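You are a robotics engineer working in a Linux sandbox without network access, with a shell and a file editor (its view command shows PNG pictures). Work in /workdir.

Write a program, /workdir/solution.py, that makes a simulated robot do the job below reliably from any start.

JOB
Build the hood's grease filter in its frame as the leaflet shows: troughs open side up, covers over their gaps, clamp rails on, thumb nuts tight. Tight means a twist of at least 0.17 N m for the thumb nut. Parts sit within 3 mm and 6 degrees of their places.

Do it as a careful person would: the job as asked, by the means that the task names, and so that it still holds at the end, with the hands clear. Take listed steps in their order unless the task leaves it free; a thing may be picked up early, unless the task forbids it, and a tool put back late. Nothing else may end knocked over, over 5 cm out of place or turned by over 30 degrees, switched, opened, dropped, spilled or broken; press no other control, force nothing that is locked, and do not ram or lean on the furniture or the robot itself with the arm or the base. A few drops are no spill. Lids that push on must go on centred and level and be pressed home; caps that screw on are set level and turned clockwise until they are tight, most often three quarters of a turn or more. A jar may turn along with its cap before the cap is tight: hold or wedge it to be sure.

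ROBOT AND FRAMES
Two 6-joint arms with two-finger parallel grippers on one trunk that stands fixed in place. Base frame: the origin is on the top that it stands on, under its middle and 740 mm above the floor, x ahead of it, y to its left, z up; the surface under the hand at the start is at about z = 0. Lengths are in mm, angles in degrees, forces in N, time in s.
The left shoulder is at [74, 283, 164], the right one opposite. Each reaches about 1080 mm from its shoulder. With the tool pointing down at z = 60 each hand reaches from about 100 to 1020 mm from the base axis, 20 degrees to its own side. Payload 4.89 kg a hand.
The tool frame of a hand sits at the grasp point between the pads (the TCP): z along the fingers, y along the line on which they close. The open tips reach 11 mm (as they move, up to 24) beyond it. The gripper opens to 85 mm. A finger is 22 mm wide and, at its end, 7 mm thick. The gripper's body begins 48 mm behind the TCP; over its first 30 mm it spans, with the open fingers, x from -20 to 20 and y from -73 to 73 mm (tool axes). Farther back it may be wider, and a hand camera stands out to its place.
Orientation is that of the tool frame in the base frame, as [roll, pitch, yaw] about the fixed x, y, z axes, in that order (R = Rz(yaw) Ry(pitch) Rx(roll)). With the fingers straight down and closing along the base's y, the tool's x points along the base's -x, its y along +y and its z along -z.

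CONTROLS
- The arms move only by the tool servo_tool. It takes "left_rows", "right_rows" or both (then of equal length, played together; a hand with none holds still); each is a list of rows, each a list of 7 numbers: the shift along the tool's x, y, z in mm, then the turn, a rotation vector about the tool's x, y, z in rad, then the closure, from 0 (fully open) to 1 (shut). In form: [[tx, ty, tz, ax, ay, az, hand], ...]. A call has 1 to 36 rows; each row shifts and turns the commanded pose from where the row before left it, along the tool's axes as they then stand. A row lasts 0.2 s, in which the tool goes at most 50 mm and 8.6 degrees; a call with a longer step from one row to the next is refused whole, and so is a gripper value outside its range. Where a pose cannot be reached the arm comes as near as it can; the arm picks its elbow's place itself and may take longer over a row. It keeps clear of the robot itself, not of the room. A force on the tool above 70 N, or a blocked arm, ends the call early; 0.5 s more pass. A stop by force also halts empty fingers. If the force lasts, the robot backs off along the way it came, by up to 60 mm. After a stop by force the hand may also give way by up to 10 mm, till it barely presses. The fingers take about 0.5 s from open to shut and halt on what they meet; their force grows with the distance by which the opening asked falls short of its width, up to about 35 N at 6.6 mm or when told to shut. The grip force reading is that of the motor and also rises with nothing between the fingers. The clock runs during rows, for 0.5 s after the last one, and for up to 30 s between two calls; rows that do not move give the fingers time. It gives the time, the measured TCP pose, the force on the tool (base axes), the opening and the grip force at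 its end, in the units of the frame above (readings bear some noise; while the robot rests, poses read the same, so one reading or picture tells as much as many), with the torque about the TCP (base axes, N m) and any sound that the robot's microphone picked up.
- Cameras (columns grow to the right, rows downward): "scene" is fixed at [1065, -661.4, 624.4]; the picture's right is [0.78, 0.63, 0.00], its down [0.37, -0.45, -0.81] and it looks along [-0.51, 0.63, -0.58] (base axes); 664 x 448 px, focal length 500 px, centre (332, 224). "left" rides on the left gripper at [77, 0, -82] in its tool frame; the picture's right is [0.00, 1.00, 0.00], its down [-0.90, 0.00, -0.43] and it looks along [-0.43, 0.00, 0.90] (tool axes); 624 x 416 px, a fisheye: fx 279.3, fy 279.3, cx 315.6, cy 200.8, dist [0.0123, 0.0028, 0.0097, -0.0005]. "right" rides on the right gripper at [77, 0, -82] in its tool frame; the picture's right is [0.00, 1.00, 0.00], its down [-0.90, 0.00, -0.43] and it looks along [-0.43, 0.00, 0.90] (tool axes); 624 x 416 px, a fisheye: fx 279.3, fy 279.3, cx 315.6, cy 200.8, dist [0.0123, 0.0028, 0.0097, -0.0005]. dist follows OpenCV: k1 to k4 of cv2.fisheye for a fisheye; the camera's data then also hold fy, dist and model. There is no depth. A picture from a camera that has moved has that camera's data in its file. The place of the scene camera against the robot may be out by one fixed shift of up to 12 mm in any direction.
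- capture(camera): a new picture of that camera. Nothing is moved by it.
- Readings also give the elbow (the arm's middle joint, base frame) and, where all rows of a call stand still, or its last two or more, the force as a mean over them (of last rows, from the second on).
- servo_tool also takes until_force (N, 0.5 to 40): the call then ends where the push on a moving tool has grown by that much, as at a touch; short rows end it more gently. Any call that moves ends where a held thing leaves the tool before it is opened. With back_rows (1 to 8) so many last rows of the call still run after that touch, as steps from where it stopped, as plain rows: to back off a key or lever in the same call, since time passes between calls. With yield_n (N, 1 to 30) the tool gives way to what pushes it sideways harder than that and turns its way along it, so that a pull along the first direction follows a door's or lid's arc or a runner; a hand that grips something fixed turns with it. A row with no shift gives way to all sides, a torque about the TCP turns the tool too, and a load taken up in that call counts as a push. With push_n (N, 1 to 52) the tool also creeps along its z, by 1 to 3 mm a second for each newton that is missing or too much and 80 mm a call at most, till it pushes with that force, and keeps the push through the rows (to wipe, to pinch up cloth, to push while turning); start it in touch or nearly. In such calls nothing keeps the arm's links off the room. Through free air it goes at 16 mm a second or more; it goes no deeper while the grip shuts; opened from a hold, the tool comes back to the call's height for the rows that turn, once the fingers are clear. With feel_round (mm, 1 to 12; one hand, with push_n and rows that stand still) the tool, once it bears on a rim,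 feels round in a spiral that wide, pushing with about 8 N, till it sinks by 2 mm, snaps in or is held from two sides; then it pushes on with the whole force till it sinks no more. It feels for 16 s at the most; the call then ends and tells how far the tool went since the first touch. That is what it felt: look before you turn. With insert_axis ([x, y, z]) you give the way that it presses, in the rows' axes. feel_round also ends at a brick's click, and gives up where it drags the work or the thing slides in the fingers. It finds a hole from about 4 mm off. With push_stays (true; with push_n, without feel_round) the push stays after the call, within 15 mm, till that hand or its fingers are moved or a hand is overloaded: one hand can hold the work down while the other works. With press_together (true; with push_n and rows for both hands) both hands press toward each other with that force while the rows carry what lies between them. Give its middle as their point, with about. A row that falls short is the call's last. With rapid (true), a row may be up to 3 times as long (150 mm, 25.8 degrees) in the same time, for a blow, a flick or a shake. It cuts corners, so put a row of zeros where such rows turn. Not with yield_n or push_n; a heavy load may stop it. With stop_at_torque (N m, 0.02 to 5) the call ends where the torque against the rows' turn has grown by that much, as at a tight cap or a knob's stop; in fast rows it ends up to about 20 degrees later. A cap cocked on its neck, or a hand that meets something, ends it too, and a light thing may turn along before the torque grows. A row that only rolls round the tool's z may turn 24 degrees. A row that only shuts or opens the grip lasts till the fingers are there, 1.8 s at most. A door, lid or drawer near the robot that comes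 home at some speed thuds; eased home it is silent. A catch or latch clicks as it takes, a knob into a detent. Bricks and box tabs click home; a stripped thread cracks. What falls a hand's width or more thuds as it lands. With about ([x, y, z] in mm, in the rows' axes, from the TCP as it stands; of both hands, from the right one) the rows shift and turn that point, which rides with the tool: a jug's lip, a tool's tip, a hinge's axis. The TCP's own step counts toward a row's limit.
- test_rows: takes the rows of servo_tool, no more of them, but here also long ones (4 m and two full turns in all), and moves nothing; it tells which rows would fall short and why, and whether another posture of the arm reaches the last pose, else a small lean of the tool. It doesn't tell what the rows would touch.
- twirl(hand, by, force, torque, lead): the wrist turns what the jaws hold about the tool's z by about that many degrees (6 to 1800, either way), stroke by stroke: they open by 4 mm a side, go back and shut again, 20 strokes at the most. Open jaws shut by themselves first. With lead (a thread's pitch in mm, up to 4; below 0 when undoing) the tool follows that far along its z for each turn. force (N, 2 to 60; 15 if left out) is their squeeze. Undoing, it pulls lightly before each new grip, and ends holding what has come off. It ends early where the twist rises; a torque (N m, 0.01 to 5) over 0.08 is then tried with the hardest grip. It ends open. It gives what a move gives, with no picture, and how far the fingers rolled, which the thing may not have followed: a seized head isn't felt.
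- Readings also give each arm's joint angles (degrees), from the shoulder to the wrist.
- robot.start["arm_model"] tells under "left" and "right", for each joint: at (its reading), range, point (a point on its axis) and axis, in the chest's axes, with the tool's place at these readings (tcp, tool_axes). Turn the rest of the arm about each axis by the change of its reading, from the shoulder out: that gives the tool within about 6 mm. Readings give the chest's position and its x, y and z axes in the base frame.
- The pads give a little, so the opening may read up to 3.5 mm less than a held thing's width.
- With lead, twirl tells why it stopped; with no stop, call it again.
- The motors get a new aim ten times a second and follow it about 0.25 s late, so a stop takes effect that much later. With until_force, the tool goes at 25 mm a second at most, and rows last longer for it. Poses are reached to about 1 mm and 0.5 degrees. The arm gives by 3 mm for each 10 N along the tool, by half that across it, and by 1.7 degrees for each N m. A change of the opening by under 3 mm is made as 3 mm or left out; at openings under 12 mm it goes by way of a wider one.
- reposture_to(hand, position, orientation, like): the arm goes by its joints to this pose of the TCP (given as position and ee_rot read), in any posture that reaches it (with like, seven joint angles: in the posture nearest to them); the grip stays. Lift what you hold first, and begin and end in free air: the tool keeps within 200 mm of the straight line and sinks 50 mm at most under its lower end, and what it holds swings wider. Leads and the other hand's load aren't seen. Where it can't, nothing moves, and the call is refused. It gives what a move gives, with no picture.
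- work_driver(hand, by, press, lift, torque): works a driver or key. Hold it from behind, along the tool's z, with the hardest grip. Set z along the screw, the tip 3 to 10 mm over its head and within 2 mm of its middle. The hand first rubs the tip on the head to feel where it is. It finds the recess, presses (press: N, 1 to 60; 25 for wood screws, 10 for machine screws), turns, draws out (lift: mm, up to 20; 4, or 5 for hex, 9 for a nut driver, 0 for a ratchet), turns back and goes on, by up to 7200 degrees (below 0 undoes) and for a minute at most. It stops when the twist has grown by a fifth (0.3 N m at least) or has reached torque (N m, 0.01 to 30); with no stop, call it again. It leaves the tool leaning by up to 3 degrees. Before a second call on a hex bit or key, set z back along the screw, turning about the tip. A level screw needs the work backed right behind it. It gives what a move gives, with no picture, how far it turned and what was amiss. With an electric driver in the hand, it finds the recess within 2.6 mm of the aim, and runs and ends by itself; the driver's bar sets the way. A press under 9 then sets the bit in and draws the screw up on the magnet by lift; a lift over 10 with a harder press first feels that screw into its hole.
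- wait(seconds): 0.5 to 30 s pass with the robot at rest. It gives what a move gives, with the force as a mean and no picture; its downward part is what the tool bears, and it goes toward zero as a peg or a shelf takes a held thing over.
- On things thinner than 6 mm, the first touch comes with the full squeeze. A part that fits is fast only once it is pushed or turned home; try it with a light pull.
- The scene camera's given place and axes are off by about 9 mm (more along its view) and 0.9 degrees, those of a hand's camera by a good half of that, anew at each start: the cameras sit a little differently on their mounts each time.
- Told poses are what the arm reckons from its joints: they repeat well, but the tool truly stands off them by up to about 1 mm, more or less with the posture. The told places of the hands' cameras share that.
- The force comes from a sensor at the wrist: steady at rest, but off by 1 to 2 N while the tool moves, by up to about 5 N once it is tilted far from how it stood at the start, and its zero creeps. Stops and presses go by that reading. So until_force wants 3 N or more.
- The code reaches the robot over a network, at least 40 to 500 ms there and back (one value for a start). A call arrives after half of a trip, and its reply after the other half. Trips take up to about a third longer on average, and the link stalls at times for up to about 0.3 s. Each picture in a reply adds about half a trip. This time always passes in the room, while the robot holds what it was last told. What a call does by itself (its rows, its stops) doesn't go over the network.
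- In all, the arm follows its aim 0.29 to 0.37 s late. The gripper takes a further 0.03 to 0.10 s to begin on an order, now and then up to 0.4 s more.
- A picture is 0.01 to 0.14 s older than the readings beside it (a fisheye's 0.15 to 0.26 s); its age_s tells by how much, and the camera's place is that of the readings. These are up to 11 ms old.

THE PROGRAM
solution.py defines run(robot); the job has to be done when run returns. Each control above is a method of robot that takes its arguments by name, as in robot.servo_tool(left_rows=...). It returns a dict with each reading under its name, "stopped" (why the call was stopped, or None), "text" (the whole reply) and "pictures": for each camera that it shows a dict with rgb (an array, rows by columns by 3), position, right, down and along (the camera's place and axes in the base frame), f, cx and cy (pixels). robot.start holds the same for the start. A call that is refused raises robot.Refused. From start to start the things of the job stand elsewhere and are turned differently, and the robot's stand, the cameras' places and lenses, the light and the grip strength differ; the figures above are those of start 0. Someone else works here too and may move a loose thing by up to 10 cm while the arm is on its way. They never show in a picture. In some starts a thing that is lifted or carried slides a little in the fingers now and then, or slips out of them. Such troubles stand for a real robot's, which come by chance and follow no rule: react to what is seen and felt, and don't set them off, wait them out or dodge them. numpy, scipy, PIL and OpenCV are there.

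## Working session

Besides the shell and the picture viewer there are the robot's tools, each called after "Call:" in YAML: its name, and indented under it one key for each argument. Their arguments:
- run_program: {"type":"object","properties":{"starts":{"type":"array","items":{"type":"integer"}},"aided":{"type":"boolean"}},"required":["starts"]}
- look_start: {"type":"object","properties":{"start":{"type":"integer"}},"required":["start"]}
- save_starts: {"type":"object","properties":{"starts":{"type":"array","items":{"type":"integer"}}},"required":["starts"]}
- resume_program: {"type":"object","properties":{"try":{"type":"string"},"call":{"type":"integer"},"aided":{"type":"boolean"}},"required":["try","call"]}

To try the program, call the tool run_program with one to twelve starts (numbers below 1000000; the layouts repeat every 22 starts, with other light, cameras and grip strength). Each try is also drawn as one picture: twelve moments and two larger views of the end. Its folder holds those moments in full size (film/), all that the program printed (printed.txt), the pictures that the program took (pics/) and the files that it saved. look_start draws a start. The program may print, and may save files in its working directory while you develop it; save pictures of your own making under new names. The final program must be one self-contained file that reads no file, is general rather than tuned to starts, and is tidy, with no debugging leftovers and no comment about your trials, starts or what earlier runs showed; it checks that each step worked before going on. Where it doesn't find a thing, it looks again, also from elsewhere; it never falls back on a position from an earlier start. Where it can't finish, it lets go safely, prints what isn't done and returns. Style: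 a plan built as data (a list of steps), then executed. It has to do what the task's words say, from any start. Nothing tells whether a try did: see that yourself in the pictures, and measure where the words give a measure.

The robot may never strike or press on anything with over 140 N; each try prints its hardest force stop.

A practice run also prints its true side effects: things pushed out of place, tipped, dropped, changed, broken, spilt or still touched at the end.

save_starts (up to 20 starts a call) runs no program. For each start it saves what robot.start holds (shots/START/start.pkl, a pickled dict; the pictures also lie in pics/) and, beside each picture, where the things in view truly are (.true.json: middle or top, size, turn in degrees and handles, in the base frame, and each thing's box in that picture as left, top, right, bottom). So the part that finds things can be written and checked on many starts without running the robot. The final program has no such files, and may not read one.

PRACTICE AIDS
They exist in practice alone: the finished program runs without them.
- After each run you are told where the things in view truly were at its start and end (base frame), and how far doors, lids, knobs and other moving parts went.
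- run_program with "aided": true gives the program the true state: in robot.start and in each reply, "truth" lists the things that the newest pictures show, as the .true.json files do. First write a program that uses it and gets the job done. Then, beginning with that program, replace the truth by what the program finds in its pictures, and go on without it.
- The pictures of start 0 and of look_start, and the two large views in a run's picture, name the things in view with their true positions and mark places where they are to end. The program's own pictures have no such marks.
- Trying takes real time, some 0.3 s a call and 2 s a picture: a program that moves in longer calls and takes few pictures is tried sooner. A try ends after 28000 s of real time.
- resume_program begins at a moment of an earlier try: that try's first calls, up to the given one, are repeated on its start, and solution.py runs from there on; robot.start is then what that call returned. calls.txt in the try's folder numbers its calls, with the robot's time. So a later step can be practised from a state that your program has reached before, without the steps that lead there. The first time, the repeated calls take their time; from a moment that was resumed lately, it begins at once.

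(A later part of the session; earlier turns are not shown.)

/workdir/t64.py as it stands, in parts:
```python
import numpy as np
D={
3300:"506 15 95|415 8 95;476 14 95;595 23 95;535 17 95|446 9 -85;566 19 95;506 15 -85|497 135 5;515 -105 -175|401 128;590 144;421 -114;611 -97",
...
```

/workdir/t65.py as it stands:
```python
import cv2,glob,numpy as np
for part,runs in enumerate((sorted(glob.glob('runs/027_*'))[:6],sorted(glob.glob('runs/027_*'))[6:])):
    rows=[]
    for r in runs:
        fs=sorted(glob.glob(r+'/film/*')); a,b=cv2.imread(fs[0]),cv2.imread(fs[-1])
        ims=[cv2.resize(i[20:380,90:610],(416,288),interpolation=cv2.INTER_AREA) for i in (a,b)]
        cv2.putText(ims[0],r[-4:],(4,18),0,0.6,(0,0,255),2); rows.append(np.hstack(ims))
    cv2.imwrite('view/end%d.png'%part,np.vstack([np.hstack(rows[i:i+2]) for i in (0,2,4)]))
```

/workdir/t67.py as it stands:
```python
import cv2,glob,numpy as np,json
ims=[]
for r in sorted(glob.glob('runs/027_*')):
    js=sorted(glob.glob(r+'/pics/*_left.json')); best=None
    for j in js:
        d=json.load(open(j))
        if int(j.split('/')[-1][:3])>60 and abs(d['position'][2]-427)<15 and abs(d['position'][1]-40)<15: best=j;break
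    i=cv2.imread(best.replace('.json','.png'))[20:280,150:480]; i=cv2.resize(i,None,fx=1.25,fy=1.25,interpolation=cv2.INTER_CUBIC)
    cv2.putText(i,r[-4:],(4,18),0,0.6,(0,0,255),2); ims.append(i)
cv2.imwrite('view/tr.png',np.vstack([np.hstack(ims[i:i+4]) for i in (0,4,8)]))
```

Call:
run_program:
  starts: [5513,8017,8002,8055,8047,6601,6606,6607,6610,6612,6614,6618]
  aided: false

```text
start 5513: the program ran to its end; ended at 1012 s after 600 calls; force stops 0; side effects: none; picture: runs/036_start5513/film.png
truly, at the start (base frame, mm): filter frame middle [480.0, 3.0, 24.0], turned 88.0 degrees; baffle trough middle [571.0, -295.0, 17.0], turned 90.0 degrees; baffle trough middle [505.0, -295.0, 17.0], turned 90.0 degrees; baffle trough middle [439.0, -270.0, 17.0], turned -85.0 degrees; baffle trough middle [373.0, -295.0, 17.0], turned 90.0 degrees; baffle cover middle [505.0, 306.0, 17.0], turned 91.0 degrees; baffle cover middle [439.0, 305.0, 17.0], turned 91.0 degrees; baffle cover middle [373.0, 304.0, 17.0], turned 91.0 degrees; clamp rail middle [668.0, 322.0, 26.0], turned -100.0 degrees; clamp rail middle [571.0, 306.0, 26.0], turned 91.0 degrees; thumb nut middle [692.0, -355.0, 8.0], turned 51.0 degrees; thumb nut middle [684.0, -214.0, 8.0], turned -111.0 degrees; thumb nut middle [662.0, -35.0, 8.0], turned 37.0 degrees; thumb nut middle [538.0, -490.0, 8.0], turned 135.0 degrees; cover board middle [505.0, 306.0, 4.0], turned 91.0 degrees; trough board middle [505.0, -295.0, 4.0], turned 90.0 degrees
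truly, at the end (base frame, mm): filter frame middle [478.0, 1.0, 24.0], turned 88.0 degrees; baffle trough middle [388.0, 5.0, 12.0], turned 88.0 degrees; baffle trough middle [508.0, 0.0, 12.0], turned 88.0 degrees; baffle trough middle [448.0, 3.0, 12.0], turned -92.0 degrees; baffle trough middle [568.0, -2.0, 12.0], turned 88.0 degrees; baffle cover middle [418.0, 4.0, 23.0], turned -92.0 degrees; baffle cover middle [478.0, 1.0, 23.0], turned -92.0 degrees; baffle cover middle [538.0, 0.0, 23.0], turned -92.0 degrees; clamp rail middle [475.0, -119.0, 50.0], turned 178.0 degrees; clamp rail middle [482.0, 123.0, 50.0], turned -2.0 degrees; thumb nut middle [577.0, 119.0, 43.0], turned -171.0 degrees; thumb nut middle [379.0, -116.0, 43.0], turned 42.0 degrees; thumb nut middle [569.0, -123.0, 43.0], turned 123.0 degrees; thumb nut middle [387.0, 125.0, 43.0], turned -119.0 degrees
trough 3: the trough has left the right hand

start 8017: the program ran to its end; ended at 1201 s after 702 calls; force stops 0; side effects: none; picture: runs/036_start8017/film.png
truly, at the start (base frame, mm): filter frame middle [485.0, 11.0, 24.0], turned 90.0 degrees; baffle trough middle [574.0, -319.0, 17.0], turned 87.0 degrees; baffle trough middle [508.0, -316.0, 17.0], turned 87.0 degrees; baffle trough middle [442.0, -313.0, 17.0], turned 87.0 degrees; baffle trough middle [376.0, -310.0, 17.0], turned 87.0 degrees; baffle cover middle [505.0, 315.0, 17.0], turned 90.0 degrees; baffle cover middle [439.0, 315.0, 17.0], turned 90.0 degrees; baffle cover middle [371.0, 282.0, 17.0], turned -83.0 degrees; clamp rail middle [684.0, 298.0, 23.0], turned 88.0 degrees; clamp rail middle [571.0, 315.0, 26.0], turned 90.0 degrees; thumb nut middle [489.0, -451.0, 10.0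], turned 177.0 degrees; thumb nut middle [673.0, -13.0, 8.0], turned -138.0 degrees; thumb nut middle [682.0, 83.0, 8.0], turned 87.0 degrees; thumb nut middle [655.0, -107.0, 8.0], turned 93.0 degrees; cover board middle [505.0, 315.0, 4.0], turned 90.0 degrees; trough board middle [508.0, -316.0, 4.0], turned 87.0 degrees
truly, at the end (base frame, mm): filter frame middle [485.0, 10.0, 24.0], turned 90.0 degrees; baffle trough middle [395.0, 10.0, 12.0], turned 90.0 degrees; baffle trough middle [454.0, 10.0, 12.0], turned 90.0 degrees; baffle trough middle [515.0, 10.0, 12.0], turned 90.0 degrees; baffle trough middle [575.0, 10.0, 12.0], turned 90.0 degrees; baffle cover middle [486.0, 11.0, 23.0], turned -90.0 degrees; baffle cover middle [545.0, 10.0, 23.0], turned 90.0 degrees; baffle cover middle [425.0, 10.0, 23.0], turned 90.0 degrees; clamp rail middle [485.0, -112.0, 50.0], turned -180.0 degrees; clamp rail middle [486.0, 131.0, 50.0], turned 0.0 degrees; thumb nut middle [390.0, 131.0, 43.0], turned -1.0 degrees; thumb nut middle [580.0, -111.0, 43.0], turned -102.0 degrees; thumb nut middle [390.0, -111.0, 43.0], turned 134.0 degrees; thumb nut middle [580.0, 131.0, 43.0], turned -111.0 degrees
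trough 4: the trough has left the right hand

start 8002: the program ran to its end; ended at 1084 s after 598 calls; force stops 0; side effects: none; picture: runs/036_start8002/film.png
truly, at the start (base frame, mm): filter frame middle [465.0, 14.0, 24.0], turned 3.0 degrees; baffle trough middle [571.0, -295.0, 17.0], turned 90.0 degrees; baffle trough middle [505.0, -295.0, 17.0], turned 90.0 degrees; baffle trough middle [439.0, -295.0, 17.0], turned 90.0 degrees; baffle trough middle [373.0, -295.0, 17.0], turned 90.0 degrees; baffle cover middle [502.0, 324.0, 17.0], turned 89.0 degrees; baffle cover middle [436.0, 325.0, 17.0], turned 89.0 degrees; baffle cover middle [370.0, 326.0, 17.0], turned 89.0 degrees; clamp rail middle [635.0, 373.0, 26.0], turned -85.0 degrees; clamp rail middle [568.0, 323.0, 26.0], turned 89.0 degrees; thumb nut middle [615.0, -428.0, 8.0], turned -122.0 degrees; thumb nut middle [668.0, -298.0, 16.0], turned 75.0 degrees; thumb nut middle [645.0, -350.0, 16.0], turned 20.0 degrees; thumb nut middle [651.0, 49.0, 8.0], turned -24.0 degrees; trough board middle [505.0, -295.0, 4.0], turned 90.0 degrees; cover board middle [502.0, 324.0, 4.0], turned 89.0 degrees
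truly, at the end (base frame, mm): filter frame middle [465.0, 13.0, 24.0], turned 3.0 degrees; baffle trough middle [460.0, 103.0, 12.0], turned -177.0 degrees; baffle trough middle [464.0, 44.0, 12.0], turned -177.0 degrees; baffle trough middle [466.0, -17.0, 12.0], turned -177.0 degrees; baffle trough middle [470.0, -76.0, 12.0], turned 3.0 degrees; baffle cover middle [464.0, 13.0, 23.0], turned -177.0 degrees; baffle cover middle [461.0, 73.0, 23.0], turned 3.0 degrees; baffle cover middle [468.0, -47.0, 23.0], turned -177.0 degrees; clamp rail middle [344.0, 8.0, 50.0], turned -87.0 degrees; clamp rail middle [585.0, 18.0, 50.0], turned 93.0 degrees; thumb nut middle [581.0, 114.0, 43.0], turned -9.0 degrees; thumb nut middle [590.0, -76.0, 43.0], turned 84.0 degrees; thumb nut middle [339.0, 102.0, 43.0], turned 64.0 degrees; thumb nut middle [348.0, -88.0, 43.0], turned 49.0 degrees
cover 2: the cover is not where it was

start 8055: the program ran to its end; ended at 1038 s after 596 calls; force stops 0; side effects: none; picture: runs/036_start8055/film.png
truly, at the start (base frame, mm): filter frame middle [450.0, -4.0, 24.0], turned 175.0 degrees; baffle trough middle [571.0, -295.0, 17.0], turned 90.0 degrees; baffle trough middle [505.0, -295.0, 17.0], turned 90.0 degrees; baffle trough middle [439.0, -295.0, 17.0], turned 90.0 degrees; baffle trough middle [373.0, -295.0, 17.0], turned 90.0 degrees; baffle cover middle [503.0, 308.0, 17.0], turned 91.0 degrees; baffle cover middle [437.0, 306.0, 17.0], turned 91.0 degrees; baffle cover middle [372.0, 283.0, 17.0], turned 92.0 degrees; clamp rail middle [646.0, 353.0, 26.0], turned -98.0 degrees; clamp rail middle [569.0, 310.0, 26.0], turned 91.0 degrees; thumb nut middle [534.0, -474.0, 8.0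], turned -44.0 degrees; thumb nut middle [658.0, -313.0, 16.0], turned -130.0 degrees; thumb nut middle [614.0, -454.0, 8.0], turned -98.0 degrees; thumb nut middle [669.0, -179.0, 16.0], turned -92.0 degrees; cover board middle [503.0, 308.0, 4.0], turned 91.0 degrees; trough board middle [505.0, -295.0, 4.0], turned 90.0 degrees
truly, at the end (base frame, mm): filter frame middle [449.0, -4.0, 24.0], turned 175.0 degrees; baffle trough middle [442.0, -93.0, 12.0], turned 175.0 degrees; baffle trough middle [447.0, -34.0, 12.0], turned 175.0 degrees; baffle trough middle [457.0, 86.0, 12.0], turned 175.0 degrees; baffle trough middle [452.0, 26.0, 12.0], turned 175.0 degrees; baffle cover middle [444.0, -64.0, 23.0], turned 175.0 degrees; baffle cover middle [449.0, -4.0, 23.0], turned 175.0 degrees; baffle cover middle [455.0, 55.0, 23.0], turned -5.0 degrees; clamp rail middle [328.0, 7.0, 50.0], turned -95.0 degrees; clamp rail middle [569.0, -14.0, 50.0], turned 85.0 degrees; thumb nut middle [337.0, 101.0, 43.0], turned 175.0 degrees; thumb nut middle [320.0, -88.0, 43.0], turned -86.0 degrees; thumb nut middle [578.0, 79.0, 43.0], turned 135.0 degrees; thumb nut middle [561.0, -110.0, 43.0], turned 134.0 degrees

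start 8047: the program ran to its end; ended at 1288 s after 709 calls; force stops 0; side effects: none; picture: runs/036_start8047/film.png
truly, at the start (base frame, mm): filter frame middle [469.0, -2.0, 24.0], turned 86.0 degrees; baffle trough middle [571.0, -295.0, 17.0], turned 90.0 degrees; baffle trough middle [505.0, -295.0, 17.0], turned 90.0 degrees; baffle trough middle [439.0, -295.0, 17.0], turned 90.0 degrees; baffle trough middle [373.0, -295.0, 17.0], turned 90.0 degrees; baffle cover middle [506.0, 333.0, 17.0], turned 89.0 degrees; baffle cover middle [440.0, 334.0, 17.0], turned 89.0 degrees; baffle cover middle [375.0, 385.0, 17.0], turned -86.0 degrees; clamp rail middle [638.0, 331.0, 26.0], turned 89.0 degrees; clamp rail middle [572.0, 332.0, 26.0], turned 89.0 degrees; thumb nut middle [621.0, -222.0, 16.0], turned -125.0 degrees; thumb nut middle [374.0, -459.0, 8.0], turned -67.0 degrees; thumb nut middle [689.0, -406.0, 8.0], turned 122.0 degrees; thumb nut middle [686.0, -94.0, 8.0], turned -144.0 degrees; trough board middle [505.0, -295.0, 4.0], turned 90.0 degrees; cover board middle [506.0, 333.0, 4.0], turned 89.0 degrees
truly, at the end (base frame, mm): filter frame middle [468.0, -4.0, 24.0], turned 86.0 degrees; baffle trough middle [438.0, -1.0, 12.0], turned 86.0 degrees; baffle trough middle [379.0, 4.0, 12.0], turned 85.0 degrees; baffle trough middle [558.0, -11.0, 12.0], turned -94.0 degrees; baffle trough middle [498.0, -5.0, 12.0], turned 86.0 degrees; baffle cover middle [409.0, 1.0, 23.0], turned -94.0 degrees; baffle cover middle [528.0, -9.0, 23.0], turned 86.0 degrees; baffle cover middle [468.0, -4.0, 23.0], turned 86.0 degrees; clamp rail middle [461.0, -124.0, 50.0], turned -5.0 degrees; clamp rail middle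 [477.0, 116.0, 50.0], turned -4.0 degrees; thumb nut middle [365.0, -117.0, 43.0], turned 18.0 degrees; thumb nut middle [383.0, 124.0, 43.0], turned -155.0 degrees; thumb nut middle [572.0, 110.0, 43.0], turned -119.0 degrees; thumb nut middle [554.0, -132.0, 43.0], turned -41.0 degrees
trough 2: the trough has left the right hand
clamp rail 1: the clamp rail has left the left hand
thumb nut 1: the thumb nut has left the right hand
thumb nut 3: the thumb nut has left the right hand

start 6601: the program ran to its end; ended at 1210 s after 667 calls; force stops 0; side effects: none; picture: runs/036_start6601/film.png
truly, at the start (base frame, mm): filter frame middle [501.0, 8.0, 24.0], turned 91.0 degrees; baffle trough middle [574.0, -277.0, 17.0], turned 91.0 degrees; baffle trough middle [508.0, -279.0, 17.0], turned 91.0 degrees; baffle trough middle [442.0, -280.0, 17.0], turned 91.0 degrees; baffle trough middle [376.0, -282.0, 17.0], turned 91.0 degrees; baffle cover middle [505.0, 315.0, 17.0], turned 90.0 degrees; baffle cover middle [439.0, 315.0, 17.0], turned 90.0 degrees; baffle cover middle [373.0, 315.0, 17.0], turned 90.0 degrees; clamp rail middle [646.0, 298.0, 26.0], turned -82.0 degrees; clamp rail middle [571.0, 315.0, 26.0], turned 90.0 degrees; thumb nut middle [638.0, -239.0, 16.0], turned -37.0 degrees; thumb nut middle [648.0, -456.0, 8.0], turned -14.0 degrees; thumb nut middle [671.0, -111.0, 8.0], turned 158.0 degrees; thumb nut middle [583.0, -447.0, 8.0], turned 79.0 degrees; trough board middle [508.0, -279.0, 4.0], turned 91.0 degrees; cover board middle [505.0, 315.0, 4.0], turned 90.0 degrees
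truly, at the end (base frame, mm): filter frame middle [500.0, 8.0, 24.0], turned 90.0 degrees; baffle trough middle [410.0, 6.0, 12.0], turned 90.0 degrees; baffle trough middle [471.0, 7.0, 12.0], turned 91.0 degrees; baffle trough middle [590.0, 9.0, 12.0], turned 91.0 degrees; baffle trough middle [530.0, 8.0, 12.0], turned -90.0 degrees; baffle cover middle [441.0, 7.0, 23.0], turned -89.0 degrees; baffle cover middle [500.0, 8.0, 23.0], turned -90.0 degrees; baffle cover middle [560.0, 8.0, 23.0], turned 91.0 degrees; clamp rail middle [502.0, -113.0, 50.0], turned 180.0 degrees; clamp rail middle [501.0, 128.0, 50.0], turned 0.0 degrees; thumb nut middle [596.0, -113.0, 43.0], turned -30.0 degrees; thumb nut middle [594.0, 129.0, 43.0], turned 46.0 degrees; thumb nut middle [406.0, -114.0, 43.0], turned -95.0 degrees; thumb nut middle [404.0, 128.0, 43.0], turned -161.0 degrees
trough 3: the trough is not where it was

start 6606: the program ran to its end; ended at 1113 s after 651 calls; force stops 0; side effects: none; picture: runs/036_start6606/film.png
truly, at the start (base frame, mm): filter frame middle [438.0, 18.0, 24.0], turned 0.0 degrees; baffle trough middle [567.0, -307.0, 17.0], turned 94.0 degrees; baffle trough middle [501.0, -312.0, 17.0], turned 94.0 degrees; baffle trough middle [435.0, -316.0, 17.0], turned 94.0 degrees; baffle trough middle [363.0, -420.0, 17.0], turned 85.0 degrees; baffle cover middle [505.0, 315.0, 17.0], turned 90.0 degrees; baffle cover middle [439.0, 315.0, 17.0], turned 90.0 degrees; baffle cover middle [373.0, 315.0, 17.0], turned 90.0 degrees; clamp rail middle [658.0, 272.0, 26.0], turned 74.0 degrees; clamp rail middle [571.0, 315.0, 26.0], turned 90.0 degrees; thumb nut middle [703.0, -318.0, 8.0], turned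 120.0 degrees; thumb nut middle [613.0, -203.0, 16.0], turned 63.0 degrees; thumb nut middle [625.0, -400.0, 16.0], turned -75.0 degrees; thumb nut middle [626.0, -140.0, 8.0], turned 4.0 degrees; trough board middle [501.0, -312.0, 4.0], turned 94.0 degrees; cover board middle [505.0, 315.0, 4.0], turned 90.0 degrees
truly, at the end (base frame, mm): filter frame middle [437.0, 18.0, 24.0], turned 0.0 degrees; baffle trough middle [438.0, 109.0, 12.0], turned 180.0 degrees; baffle trough middle [437.0, 49.0, 12.0], turned 180.0 degrees; baffle trough middle [437.0, -72.0, 12.0], turned 180.0 degrees; baffle trough middle [437.0, -11.0, 12.0], turned 180.0 degrees; baffle cover middle [437.0, 78.0, 23.0], turned 0.0 degrees; baffle cover middle [437.0, 19.0, 23.0], turned 180.0 degrees; baffle cover middle [437.0, -42.0, 23.0], turned 180.0 degrees; clamp rail middle [558.0, 18.0, 50.0], turned 90.0 degrees; clamp rail middle [317.0, 19.0, 50.0], turned 90.0 degrees; thumb nut middle [558.0, 113.0, 43.0], turned -157.0 degrees; thumb nut middle [316.0, -76.0, 43.0], turned -127.0 degrees; thumb nut middle [316.0, 114.0, 43.0], turned 125.0 degrees; thumb nut middle [558.0, -77.0, 43.0], turned -129.0 degrees
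thumb nut 3: the thumb nut has left the right hand

start 6607: the program ran to its end; ended at 1076 s after 582 calls; force stops 0; side effects: none; picture: runs/036_start6607/film.png
truly, at the start (base frame, mm): filter frame middle [522.0, 12.0, 24.0], turned 93.0 degrees; baffle trough middle [572.0, -299.0, 17.0], turned 95.0 degrees; baffle trough middle [506.0, -304.0, 17.0], turned 95.0 degrees; baffle trough middle [440.0, -310.0, 17.0], turned 95.0 degrees; baffle trough middle [375.0, -315.0, 17.0], turned 95.0 degrees; baffle cover middle [507.0, 315.0, 17.0], turned 92.0 degrees; baffle cover middle [441.0, 313.0, 17.0], turned 92.0 degrees; baffle cover middle [375.0, 311.0, 17.0], turned 92.0 degrees; clamp rail middle [639.0, 319.0, 26.0], turned 92.0 degrees; clamp rail middle [573.0, 317.0, 26.0], turned 92.0 degrees; thumb nut middle [699.0, -57.0, 8.0], turned -9.0 degrees; thumb nut middle [671.0, -295.0, 16.0], turned 91.0 degrees; thumb nut middle [638.0, -222.0, 16.0], turned 161.0 degrees; thumb nut middle [674.0, -393.0, 16.0], turned -31.0 degrees; cover board middle [507.0, 315.0, 4.0], turned 92.0 degrees; trough board middle [506.0, -304.0, 4.0], turned 95.0 degrees
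truly, at the end (base frame, mm): filter frame middle [521.0, 10.0, 24.0], turned 93.0 degrees; baffle trough middle [430.0, 6.0, 12.0], turned 93.0 degrees; baffle trough middle [491.0, 9.0, 12.0], turned 93.0 degrees; baffle trough middle [610.0, 15.0, 12.0], turned 93.0 degrees; baffle trough middle [550.0, 12.0, 12.0], turned 93.0 degrees; baffle cover middle [461.0, 7.0, 23.0], turned -87.0 degrees; baffle cover middle [521.0, 10.0, 23.0], turned 93.0 degrees; baffle cover middle [580.0, 13.0, 23.0], turned 93.0 degrees; clamp rail middle [514.0, 131.0, 50.0], turned 3.0 degrees; clamp rail middle [527.0, -111.0, 50.0], turned -177.0 degrees; thumb nut middle [432.0, -115.0, 43.0], turned -142.0 degrees; thumb nut middle [420.0, 126.0, 43.0], turned -94.0 degrees; thumb nut middle [622.0, -106.0, 43.0], turned -55.0 degrees; thumb nut middle [609.0, 136.0, 43.0], turned -37.0 degrees
thumb nut 4: the thumb nut has left the right hand

start 6610: the program ran to its end; ended at 1015 s after 618 calls; force stops 0; side effects: none; picture: runs/036_start6610/film.png
truly, at the start (base frame, mm): filter frame middle [466.0, 16.0, 24.0], turned 93.0 degrees; baffle trough middle [571.0, -295.0, 17.0], turned 90.0 degrees; baffle trough middle [505.0, -295.0, 17.0], turned 90.0 degrees; baffle trough middle [439.0, -295.0, 17.0], turned 90.0 degrees; baffle trough middle [373.0, -295.0, 17.0], turned 90.0 degrees; baffle cover middle [505.0, 315.0, 17.0], turned 90.0 degrees; baffle cover middle [441.0, 364.0, 17.0], turned -93.0 degrees; baffle cover middle [373.0, 315.0, 17.0], turned 90.0 degrees; clamp rail middle [635.0, 402.0, 26.0], turned -89.0 degrees; clamp rail middle [571.0, 315.0, 26.0], turned 90.0 degrees; thumb nut middle [501.0, -495.0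, 8.0], turned 89.0 degrees; thumb nut middle [583.0, -460.0, 8.0], turned -56.0 degrees; thumb nut middle [534.0, -161.0, 10.0], turned -65.0 degrees; thumb nut middle [648.0, -123.0, 8.0], turned -65.0 degrees; cover board middle [505.0, 315.0, 4.0], turned 90.0 degrees; trough board middle [505.0, -295.0, 4.0], turned 90.0 degrees
truly, at the end (base frame, mm): filter frame middle [466.0, 14.0, 24.0], turned 93.0 degrees; baffle trough middle [376.0, 11.0, 12.0], turned 93.0 degrees; baffle trough middle [436.0, 13.0, 12.0], turned 93.0 degrees; baffle trough middle [555.0, 20.0, 12.0], turned 93.0 degrees; baffle trough middle [495.0, 16.0, 12.0], turned 93.0 degrees; baffle cover middle [406.0, 11.0, 23.0], turned -87.0 degrees; baffle cover middle [466.0, 15.0, 23.0], turned 93.0 degrees; baffle cover middle [526.0, 18.0, 23.0], turned 93.0 degrees; clamp rail middle [473.0, -106.0, 50.0], turned -177.0 degrees; clamp rail middle [461.0, 135.0, 50.0], turned 3.0 degrees; thumb nut middle [555.0, 140.0, 43.0], turned 147.0 degrees; thumb nut middle [365.0, 130.0, 43.0], turned -158.0 degrees; thumb nut middle [567.0, -102.0, 43.0], turned 111.0 degrees; thumb nut middle [377.0, -111.0, 43.0], turned -180.0 degrees

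start 6612: the program ran to its end; ended at 1103 s after 554 calls; force stops 0; side effects: none; picture: runs/036_start6612/film.png
truly, at the start (base frame, mm): filter frame middle [502.0, 56.0, 24.0], turned 87.0 degrees; baffle trough middle [571.0, -245.0, 17.0], turned 90.0 degrees; baffle trough middle [505.0, -245.0, 17.0], turned 90.0 degrees; baffle trough middle [439.0, -245.0, 17.0], turned 90.0 degrees; baffle trough middle [352.0, -334.0, 17.0], turned -80.0 degrees; baffle cover middle [504.0, 363.0, 17.0], turned 88.0 degrees; baffle cover middle [438.0, 365.0, 17.0], turned 88.0 degrees; baffle cover middle [372.0, 368.0, 17.0], turned 88.0 degrees; clamp rail middle [635.0, 358.0, 26.0], turned 88.0 degrees; clamp rail middle [570.0, 360.0, 26.0], turned 88.0 degrees; thumb nut middle [651.0, -368.0, 16.0], turned -32.0 degrees; thumb nut middle [678.0, -262.0, 10.0], turned -144.0 degrees; thumb nut middle [687.0, -62.0, 8.0], turned 103.0 degrees; thumb nut middle [352.0, -179.0, 16.0], turned -30.0 degrees; cover board middle [504.0, 363.0, 4.0], turned 88.0 degrees; leaflet middle [185.0, 81.0, 133.0], turned 92.0 degrees
truly, at the end (base frame, mm): filter frame middle [501.0, 56.0, 24.0], turned 87.0 degrees; baffle trough middle [411.0, 59.0, 12.0], turned 87.0 degrees; baffle trough middle [471.0, 58.0, 12.0], turned 87.0 degrees; baffle trough middle [591.0, 51.0, 12.0], turned 87.0 degrees; baffle trough middle [530.0, 55.0, 12.0], turned -93.0 degrees; baffle cover middle [501.0, 56.0, 23.0], turned 87.0 degrees; baffle cover middle [560.0, 53.0, 23.0], turned 87.0 degrees; baffle cover middle [441.0, 58.0, 23.0], turned -93.0 degrees; clamp rail middle [495.0, -65.0, 50.0], turned 177.0 degrees; clamp rail middle [507.0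, 176.0, 50.0], turned -3.0 degrees; thumb nut middle [602.0, 172.0, 43.0], turned -142.0 degrees; thumb nut middle [400.0, -61.0, 43.0], turned -108.0 degrees; thumb nut middle [590.0, -70.0, 43.0], turned -23.0 degrees; thumb nut middle [412.0, 181.0, 43.0], turned -173.0 degrees

start 6614: the program ran to its end; ended at 1268 s after 684 calls; force stops 0; side effects: none; picture: runs/036_start6614/film.png
truly, at the start (base frame, mm): filter frame middle [476.0, 15.0, 24.0], turned 82.0 degrees; baffle trough middle [571.0, -295.0, 17.0], turned 90.0 degrees; baffle trough middle [505.0, -295.0, 17.0], turned 90.0 degrees; baffle trough middle [439.0, -295.0, 17.0], turned 90.0 degrees; baffle trough middle [373.0, -295.0, 17.0], turned 90.0 degrees; baffle cover middle [501.0, 346.0, 17.0], turned 91.0 degrees; baffle cover middle [435.0, 345.0, 17.0], turned 91.0 degrees; baffle cover middle [369.0, 343.0, 17.0], turned 91.0 degrees; clamp rail middle [678.0, 342.0, 24.0], turned -95.0 degrees; clamp rail middle [567.0, 347.0, 26.0], turned 91.0 degrees; thumb nut middle [664.0, -467.0, 8.0], turned -121.0 degrees; thumb nut middle [678.0, -194.0, 10.0], turned -149.0 degrees; thumb nut middle [665.0, -86.0, 8.0], turned 76.0 degrees; trough board middle [505.0, -295.0, 4.0], turned 90.0 degrees; cover board middle [501.0, 346.0, 4.0], turned 91.0 degrees
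truly, at the end (base frame, mm): filter frame middle [475.0, 14.0, 24.0], turned 82.0 degrees; baffle trough middle [387.0, 26.0, 12.0], turned 82.0 degrees; baffle trough middle [446.0, 18.0, 12.0], turned 82.0 degrees; baffle trough middle [505.0, 10.0, 12.0], turned 82.0 degrees; baffle trough middle [564.0, 2.0, 12.0], turned 82.0 degrees; baffle cover middle [416.0, 22.0, 23.0], turned -98.0 degrees; baffle cover middle [475.0, 14.0, 23.0], turned -98.0 degrees; baffle cover middle [534.0, 6.0, 23.0], turned -98.0 degrees; clamp rail middle [492.0, 133.0, 50.0], turned -8.0 degrees; clamp rail middle [459.0, -105.0, 50.0], turned -8.0 degrees; thumb nut middle [398.0, 147.0, 43.0], turned 17.0 degrees; thumb nut middle [586.0, 121.0, 43.0], turned 126.0 degrees; thumb nut middle [364.0, -92.0, 43.0], turned -86.0 degrees; thumb nut middle [552.0, -119.0, 43.0], turned -172.0 degrees

start 6618: the program ran to its end; ended at 1163 s after 612 calls; force stops 0; side effects: none; picture: runs/036_start6618/film.png
truly, at the start (base frame, mm): filter frame middle [456.0, 18.0, 24.0], turned 94.0 degrees; baffle trough middle [568.0, -288.0, 17.0], turned 88.0 degrees; baffle trough middle [502.0, -286.0, 17.0], turned 88.0 degrees; baffle trough middle [436.0, -283.0, 17.0], turned 88.0 degrees; baffle trough middle [472.0, -428.0, 14.0], turned 4.0 degrees; baffle cover middle [504.0, 327.0, 17.0], turned 91.0 degrees; baffle cover middle [438.0, 326.0, 17.0], turned 91.0 degrees; baffle cover middle [372.0, 324.0, 17.0], turned 91.0 degrees; clamp rail middle [635.0, 330.0, 26.0], turned 91.0 degrees; clamp rail middle [570.0, 328.0, 26.0], turned 91.0 degrees; thumb nut middle [675.0, -107.0, 8.0], turned -116.0 degrees; thumb nut middle [497.0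, -163.0, 16.0], turned -99.0 degrees; thumb nut middle [625.0, -463.0, 8.0], turned -95.0 degrees; thumb nut middle [643.0, -23.0, 8.0], turned 155.0 degrees; trough board middle [502.0, -286.0, 4.0], turned 88.0 degrees; cover board middle [504.0, 327.0, 4.0], turned 91.0 degrees
truly, at the end (base frame, mm): filter frame middle [455.0, 18.0, 24.0], turned 94.0 degrees; baffle trough middle [425.0, 17.0, 12.0], turned 94.0 degrees; baffle trough middle [485.0, 20.0, 12.0], turned 94.0 degrees; baffle trough middle [545.0, 24.0, 12.0], turned -86.0 degrees; baffle trough middle [366.0, 12.0, 12.0], turned 94.0 degrees; baffle cover middle [515.0, 22.0, 23.0], turned -86.0 degrees; baffle cover middle [396.0, 14.0, 23.0], turned -86.0 degrees; baffle cover middle [456.0, 19.0, 23.0], turned -86.0 degrees; clamp rail middle [447.0, 139.0, 50.0], turned 4.0 degrees; clamp rail middle [465.0, -103.0, 50.0], turned 4.0 degrees; thumb nut middle [558.0, -96.0, 43.0], turned 28.0 degrees; thumb nut middle [352.0, 132.0, 43.0], turned 105.0 degrees; thumb nut middle [542.0, 145.0, 43.0], turned 13.0 degrees; thumb nut middle [369.0, -109.0, 43.0], turned -45.0 degrees
clamp rail 1: the clamp rail has left the right hand
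```

```bash
cd /workdir; python3 - <<'E'
t=open('t64.py').read()
D='''D={
5513:"478 1 88|388 5 88;508 0 88;448 3 -92;568 -2 88|418 4 -92;478 1 -92;538 0 -92|475 -119 178;482 123 -2|577 119;379 -116;569 -123;387 125",
8017:"485 10 90|395 10 90;454 10 90;515 10 90;575 10 90|486 11 -90;545 10 90;425 10 90|485 -112 -180;486 131 0|390 131;580 -111;390 -111;580 131",
8002:"465 13 3|460 103 -177;464 44 -177;466 -17 -177;470 -76 3|464 13 -177;461 73 3;468 -47 -177|344 8 -87;585 18 93|581 114;590 -76;339 102;348 -88",
8055:"449 -4 175|442 -93 175;447 -34 175;457 86 175;452 26 175|444 -64 175;449 -4 175;455 55 -5|328 7 -95;569 -14 85|337 101;320 -88;578 79;561 -110",
8047:"468 -4 86|438 -1 86;379 4 85;558 -11 -94;498 -5 86|409 1 -94;528 -9 86;468 -4 86|461 -124 -5;477 116 -4|365 -117;383 124;572 110;554 -132",
6601:"500 8 90|410 6 90;471 7 91;590 9 91;530 8 -90|441 7 -89;500 8 -90;560 8 91|502 -113 180;501 128 0|596 -113;594 129;406 -114;404 128",
6606:"437 18 0|438 109 180;437 49 180;437 -72 180;437 -11 180|437 78 0;437 19 180;437 -42 180|558 18 90;317 19 90|558 113;316 -76;316 114;558 -77",
6607:"521 10 93|430 6 93;491 9 93;610 15 93;550 12 93|461 7 -87;521 10 93;580 13 93|514 131 3;527 -111 -177|432 -115;420 126;622 -106;609 136",
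6610:"466 14 93|376 11 93;436 13 93;555 20 93;495 16 93|406 11 -87;466 15 93;526 18 93|473 -106 -177;461 135 3|555 140;365 130;567 -102;377 -111",
6612:"501 56 87|411 59 87;471 58 87;591 51 87;530 55 -93|501 56 87;560 53 87;441 58 -93|495 -65 177;507 176 -3|602 172;400 -61;590 -70;412 181",
6614:"475 14 82|387 26 82;446 18 82;505 10 82;564 2 82|416 22 -98;475 14 -98;534 6 -98|492 133 -8;459 -105 -8|398 147;586 121;364 -92;552 -119",
6618:"455 18 94|425 17 94;485 20 94;545 24 -86;366 12 94|515 22 -86;396 14 -86;456 19 -86|447 139 4;465 -103 4|558 -96;352 132;542 145;369 -109"}
'''
open('t104.py','w').write('import numpy as np\n'+D+t[t.index('S=[['):])
E
python3 t104.py; python3 t68.py 036 | awk '{print $1, $(NF-3), $(NF-2), $(NF-1), $NF}'; sed 's/027_/036_/g' t65.py > t105.py; sed 's/027_/036_/g' t67.py > t106.py; python3 t105.py; python3 t106.py; md5sum solution.py runs/036_start6618/solution.py
```

```text
5513 worst mm trough/cover/rail/nut ['1.0', '1.1', '1.5', '0.6'] deg 0
8017 worst mm trough/cover/rail/nut ['1.0', '1.4', '1.0', '0.0'] deg 0
8002 worst mm trough/cover/rail/nut ['1.2', '1.0', '1.6', '1.2'] deg 0
8055 worst mm trough/cover/rail/nut ['1.1', '1.1', '0.8', '1.1'] deg 0
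8047 worst mm trough/cover/rail/nut ['1.9', '1.2', '1.6', '1.5'] deg 1.0
6601 worst mm trough/cover/rail/nut ['2.0', '1.4', '2.0', '1.4'] deg 1.0
6606 worst mm trough/cover/rail/nut ['1.4', '1.0', '1.4', '1.0'] deg 0
6607 worst mm trough/cover/rail/nut ['1.3', '0.9', '0.7', '0.9'] deg 0
6610 worst mm trough/cover/rail/nut ['1.7', '1.0', '1.3', '0.9'] deg 0
6612 worst mm trough/cover/rail/nut ['1.7', '1.1', '0.9', '1.2'] deg 0
6614 worst mm trough/cover/rail/nut ['1.2', '0.5', '1.2', '0.6'] deg 0
6618 worst mm trough/cover/rail/nut ['1.1', '1.4', '1.6', '0.7'] deg 0
5513 1012:0/0 [ 0. -0.]
6601 1050:0/0 1210:0/0 [-0. -0.]
6606 1113:16/-2 [ 12. -10.]
6607 921:26/-5 1076:25/-5 [25. 4.]
6610 895:15/3 1015:15/3 [15. -1.]
6612 961:203/-6 1103:24/-6 [23. 6.]
6614 1268:12/1 [ 7. 10.]
6618 1163:5/4 [ 0. -5.]
8002 961:17/4 1084:17/4 [17. -1.]
8017 1073:2/1 1201:1/0 [1. 0.]
8047 1133:12/2 1288:11/2 [8. 7.]
8055 893:21/-6 1038:9/-3 [-5. 8.]
fd3119bba5283429aa9c046a2ef35726  solution.py
fd3119bba5283429aa9c046a2ef35726  runs/036_start6618/solution.py
```

View /workdir/view/tr.png

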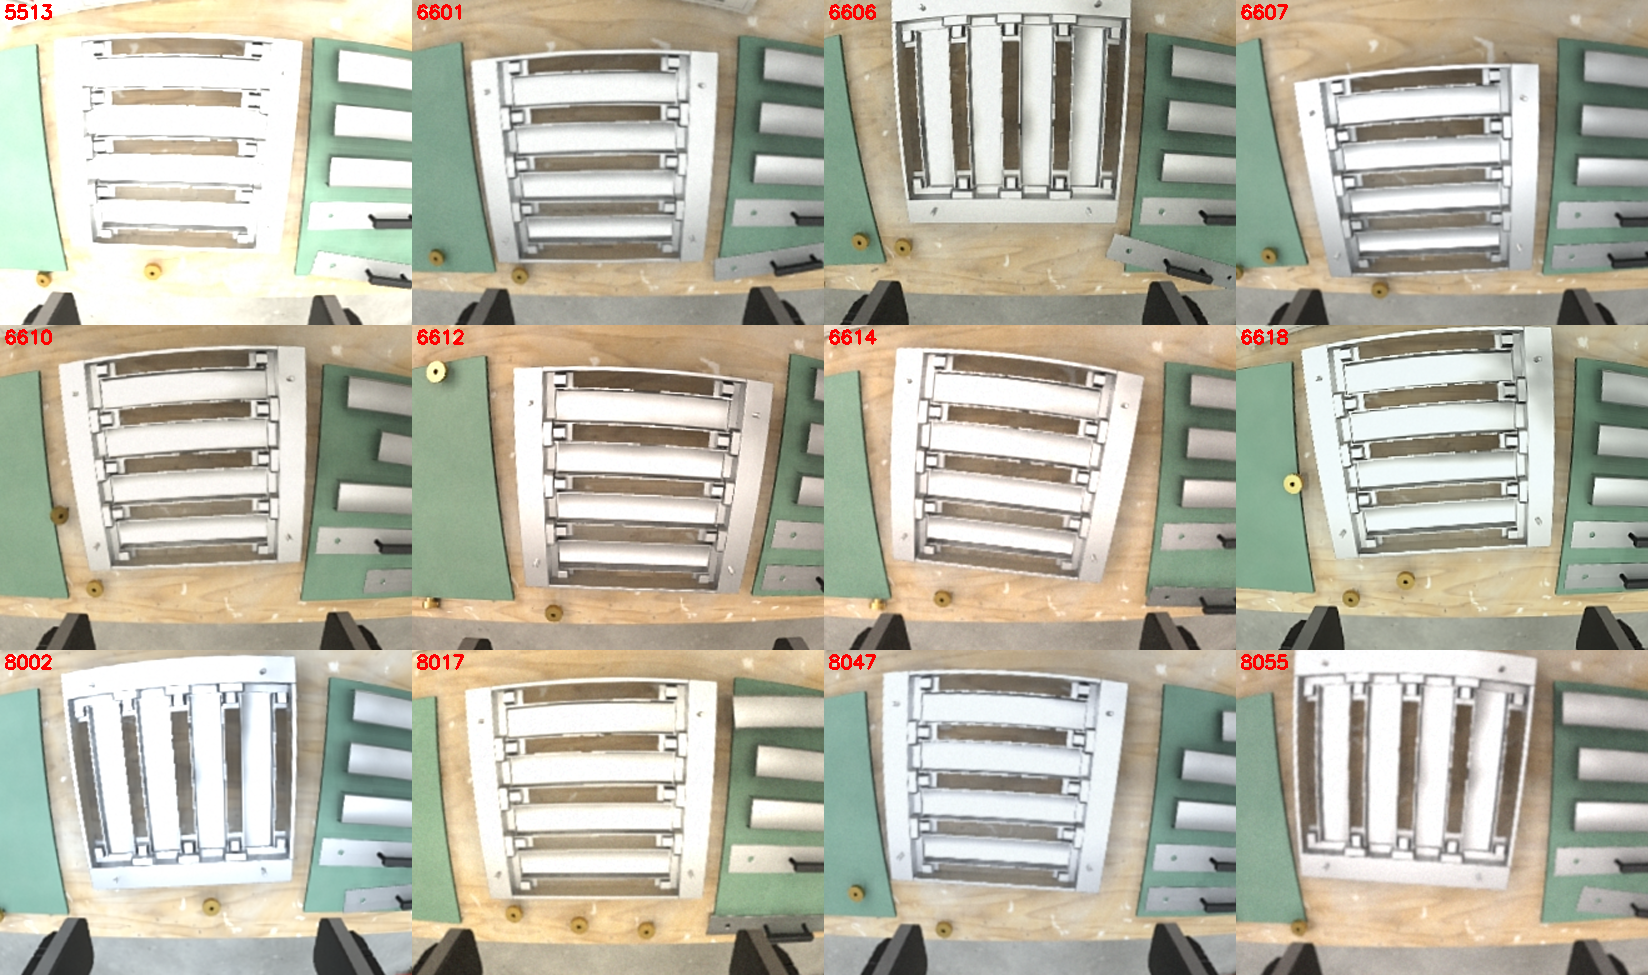

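View /workdir/view/end0.png

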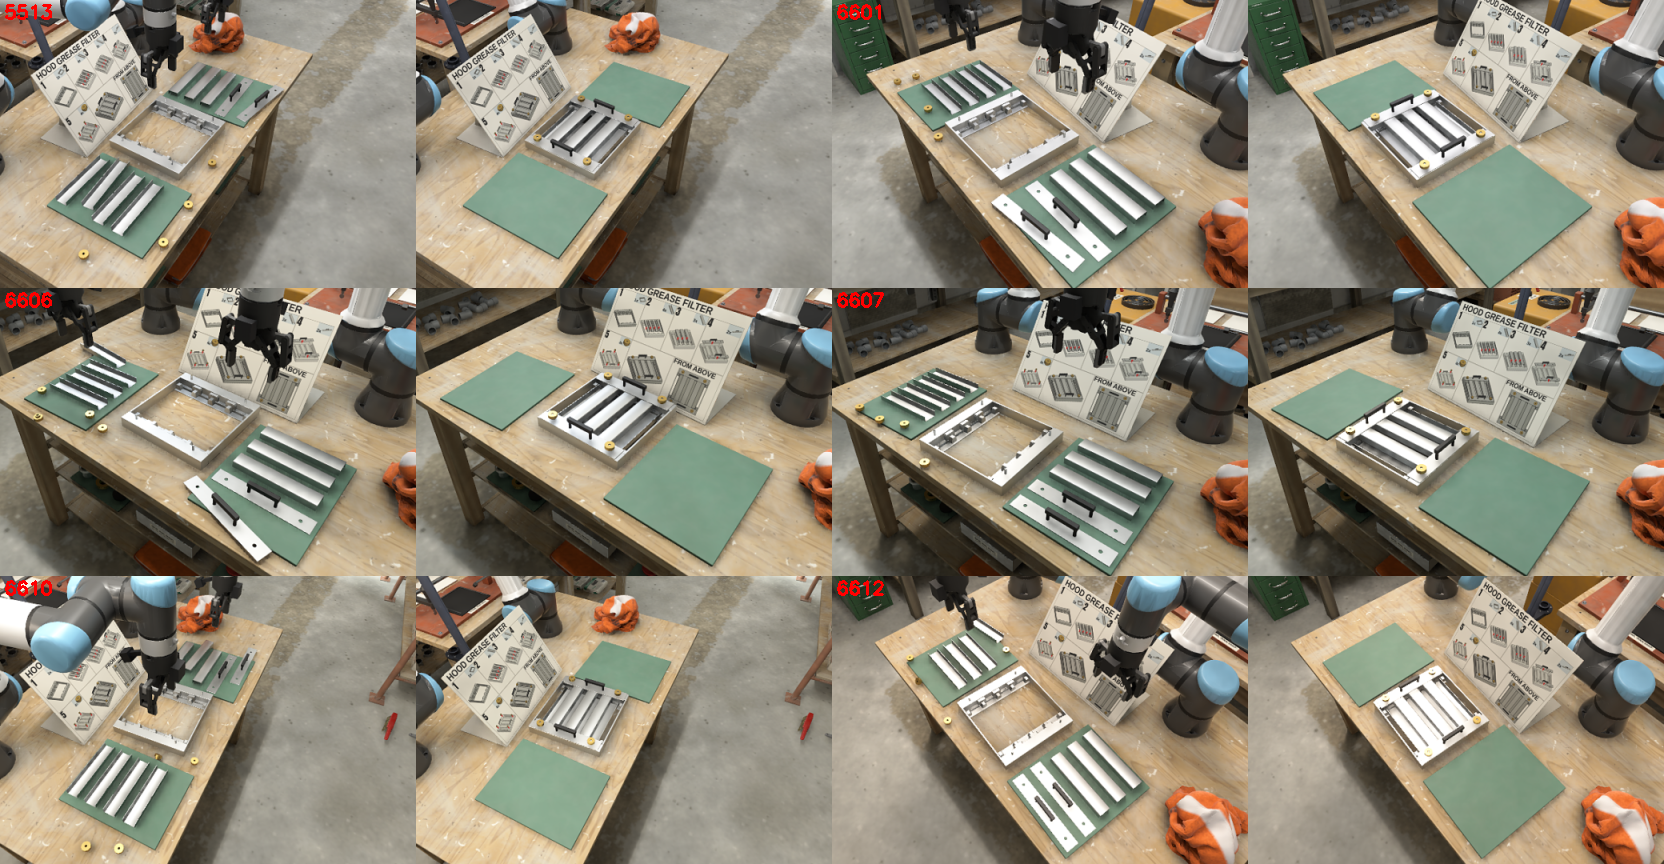

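View /workdir/view/end1.png

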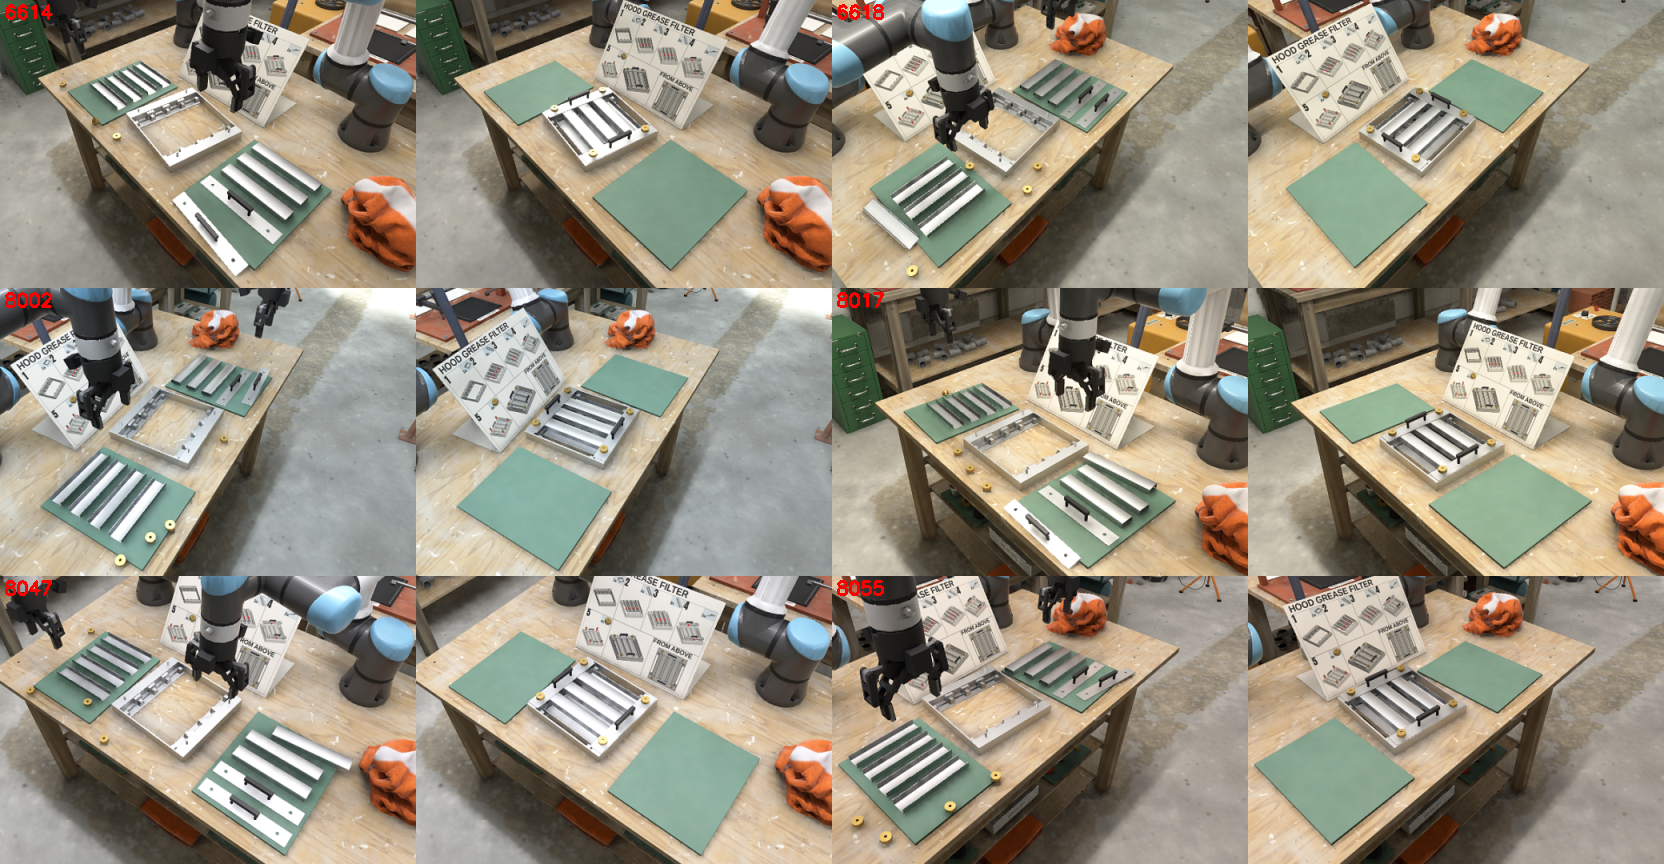

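```bash
cd /workdir && md5sum solution.py && wc -l solution.py && python3 -c "import ast;ast.parse(open('solution.py').read());print('parses')" && grep -nE "open\(|pickle|\.true|truth|imwrite|imread|np\.save|np\.load|TODO|debug" solution.py | head -20; ls -d */ | head -40
```

```text
fd3119bba5283429aa9c046a2ef35726  solution.py
1720 solution.py
parses
__pycache__/
pics/
runs/
shots/
src/
src_v1/
src_v2/
src_v3/
src_v4/
src_v5/
src_v6/
src_v7/
src_v8/
start0/
view/
```

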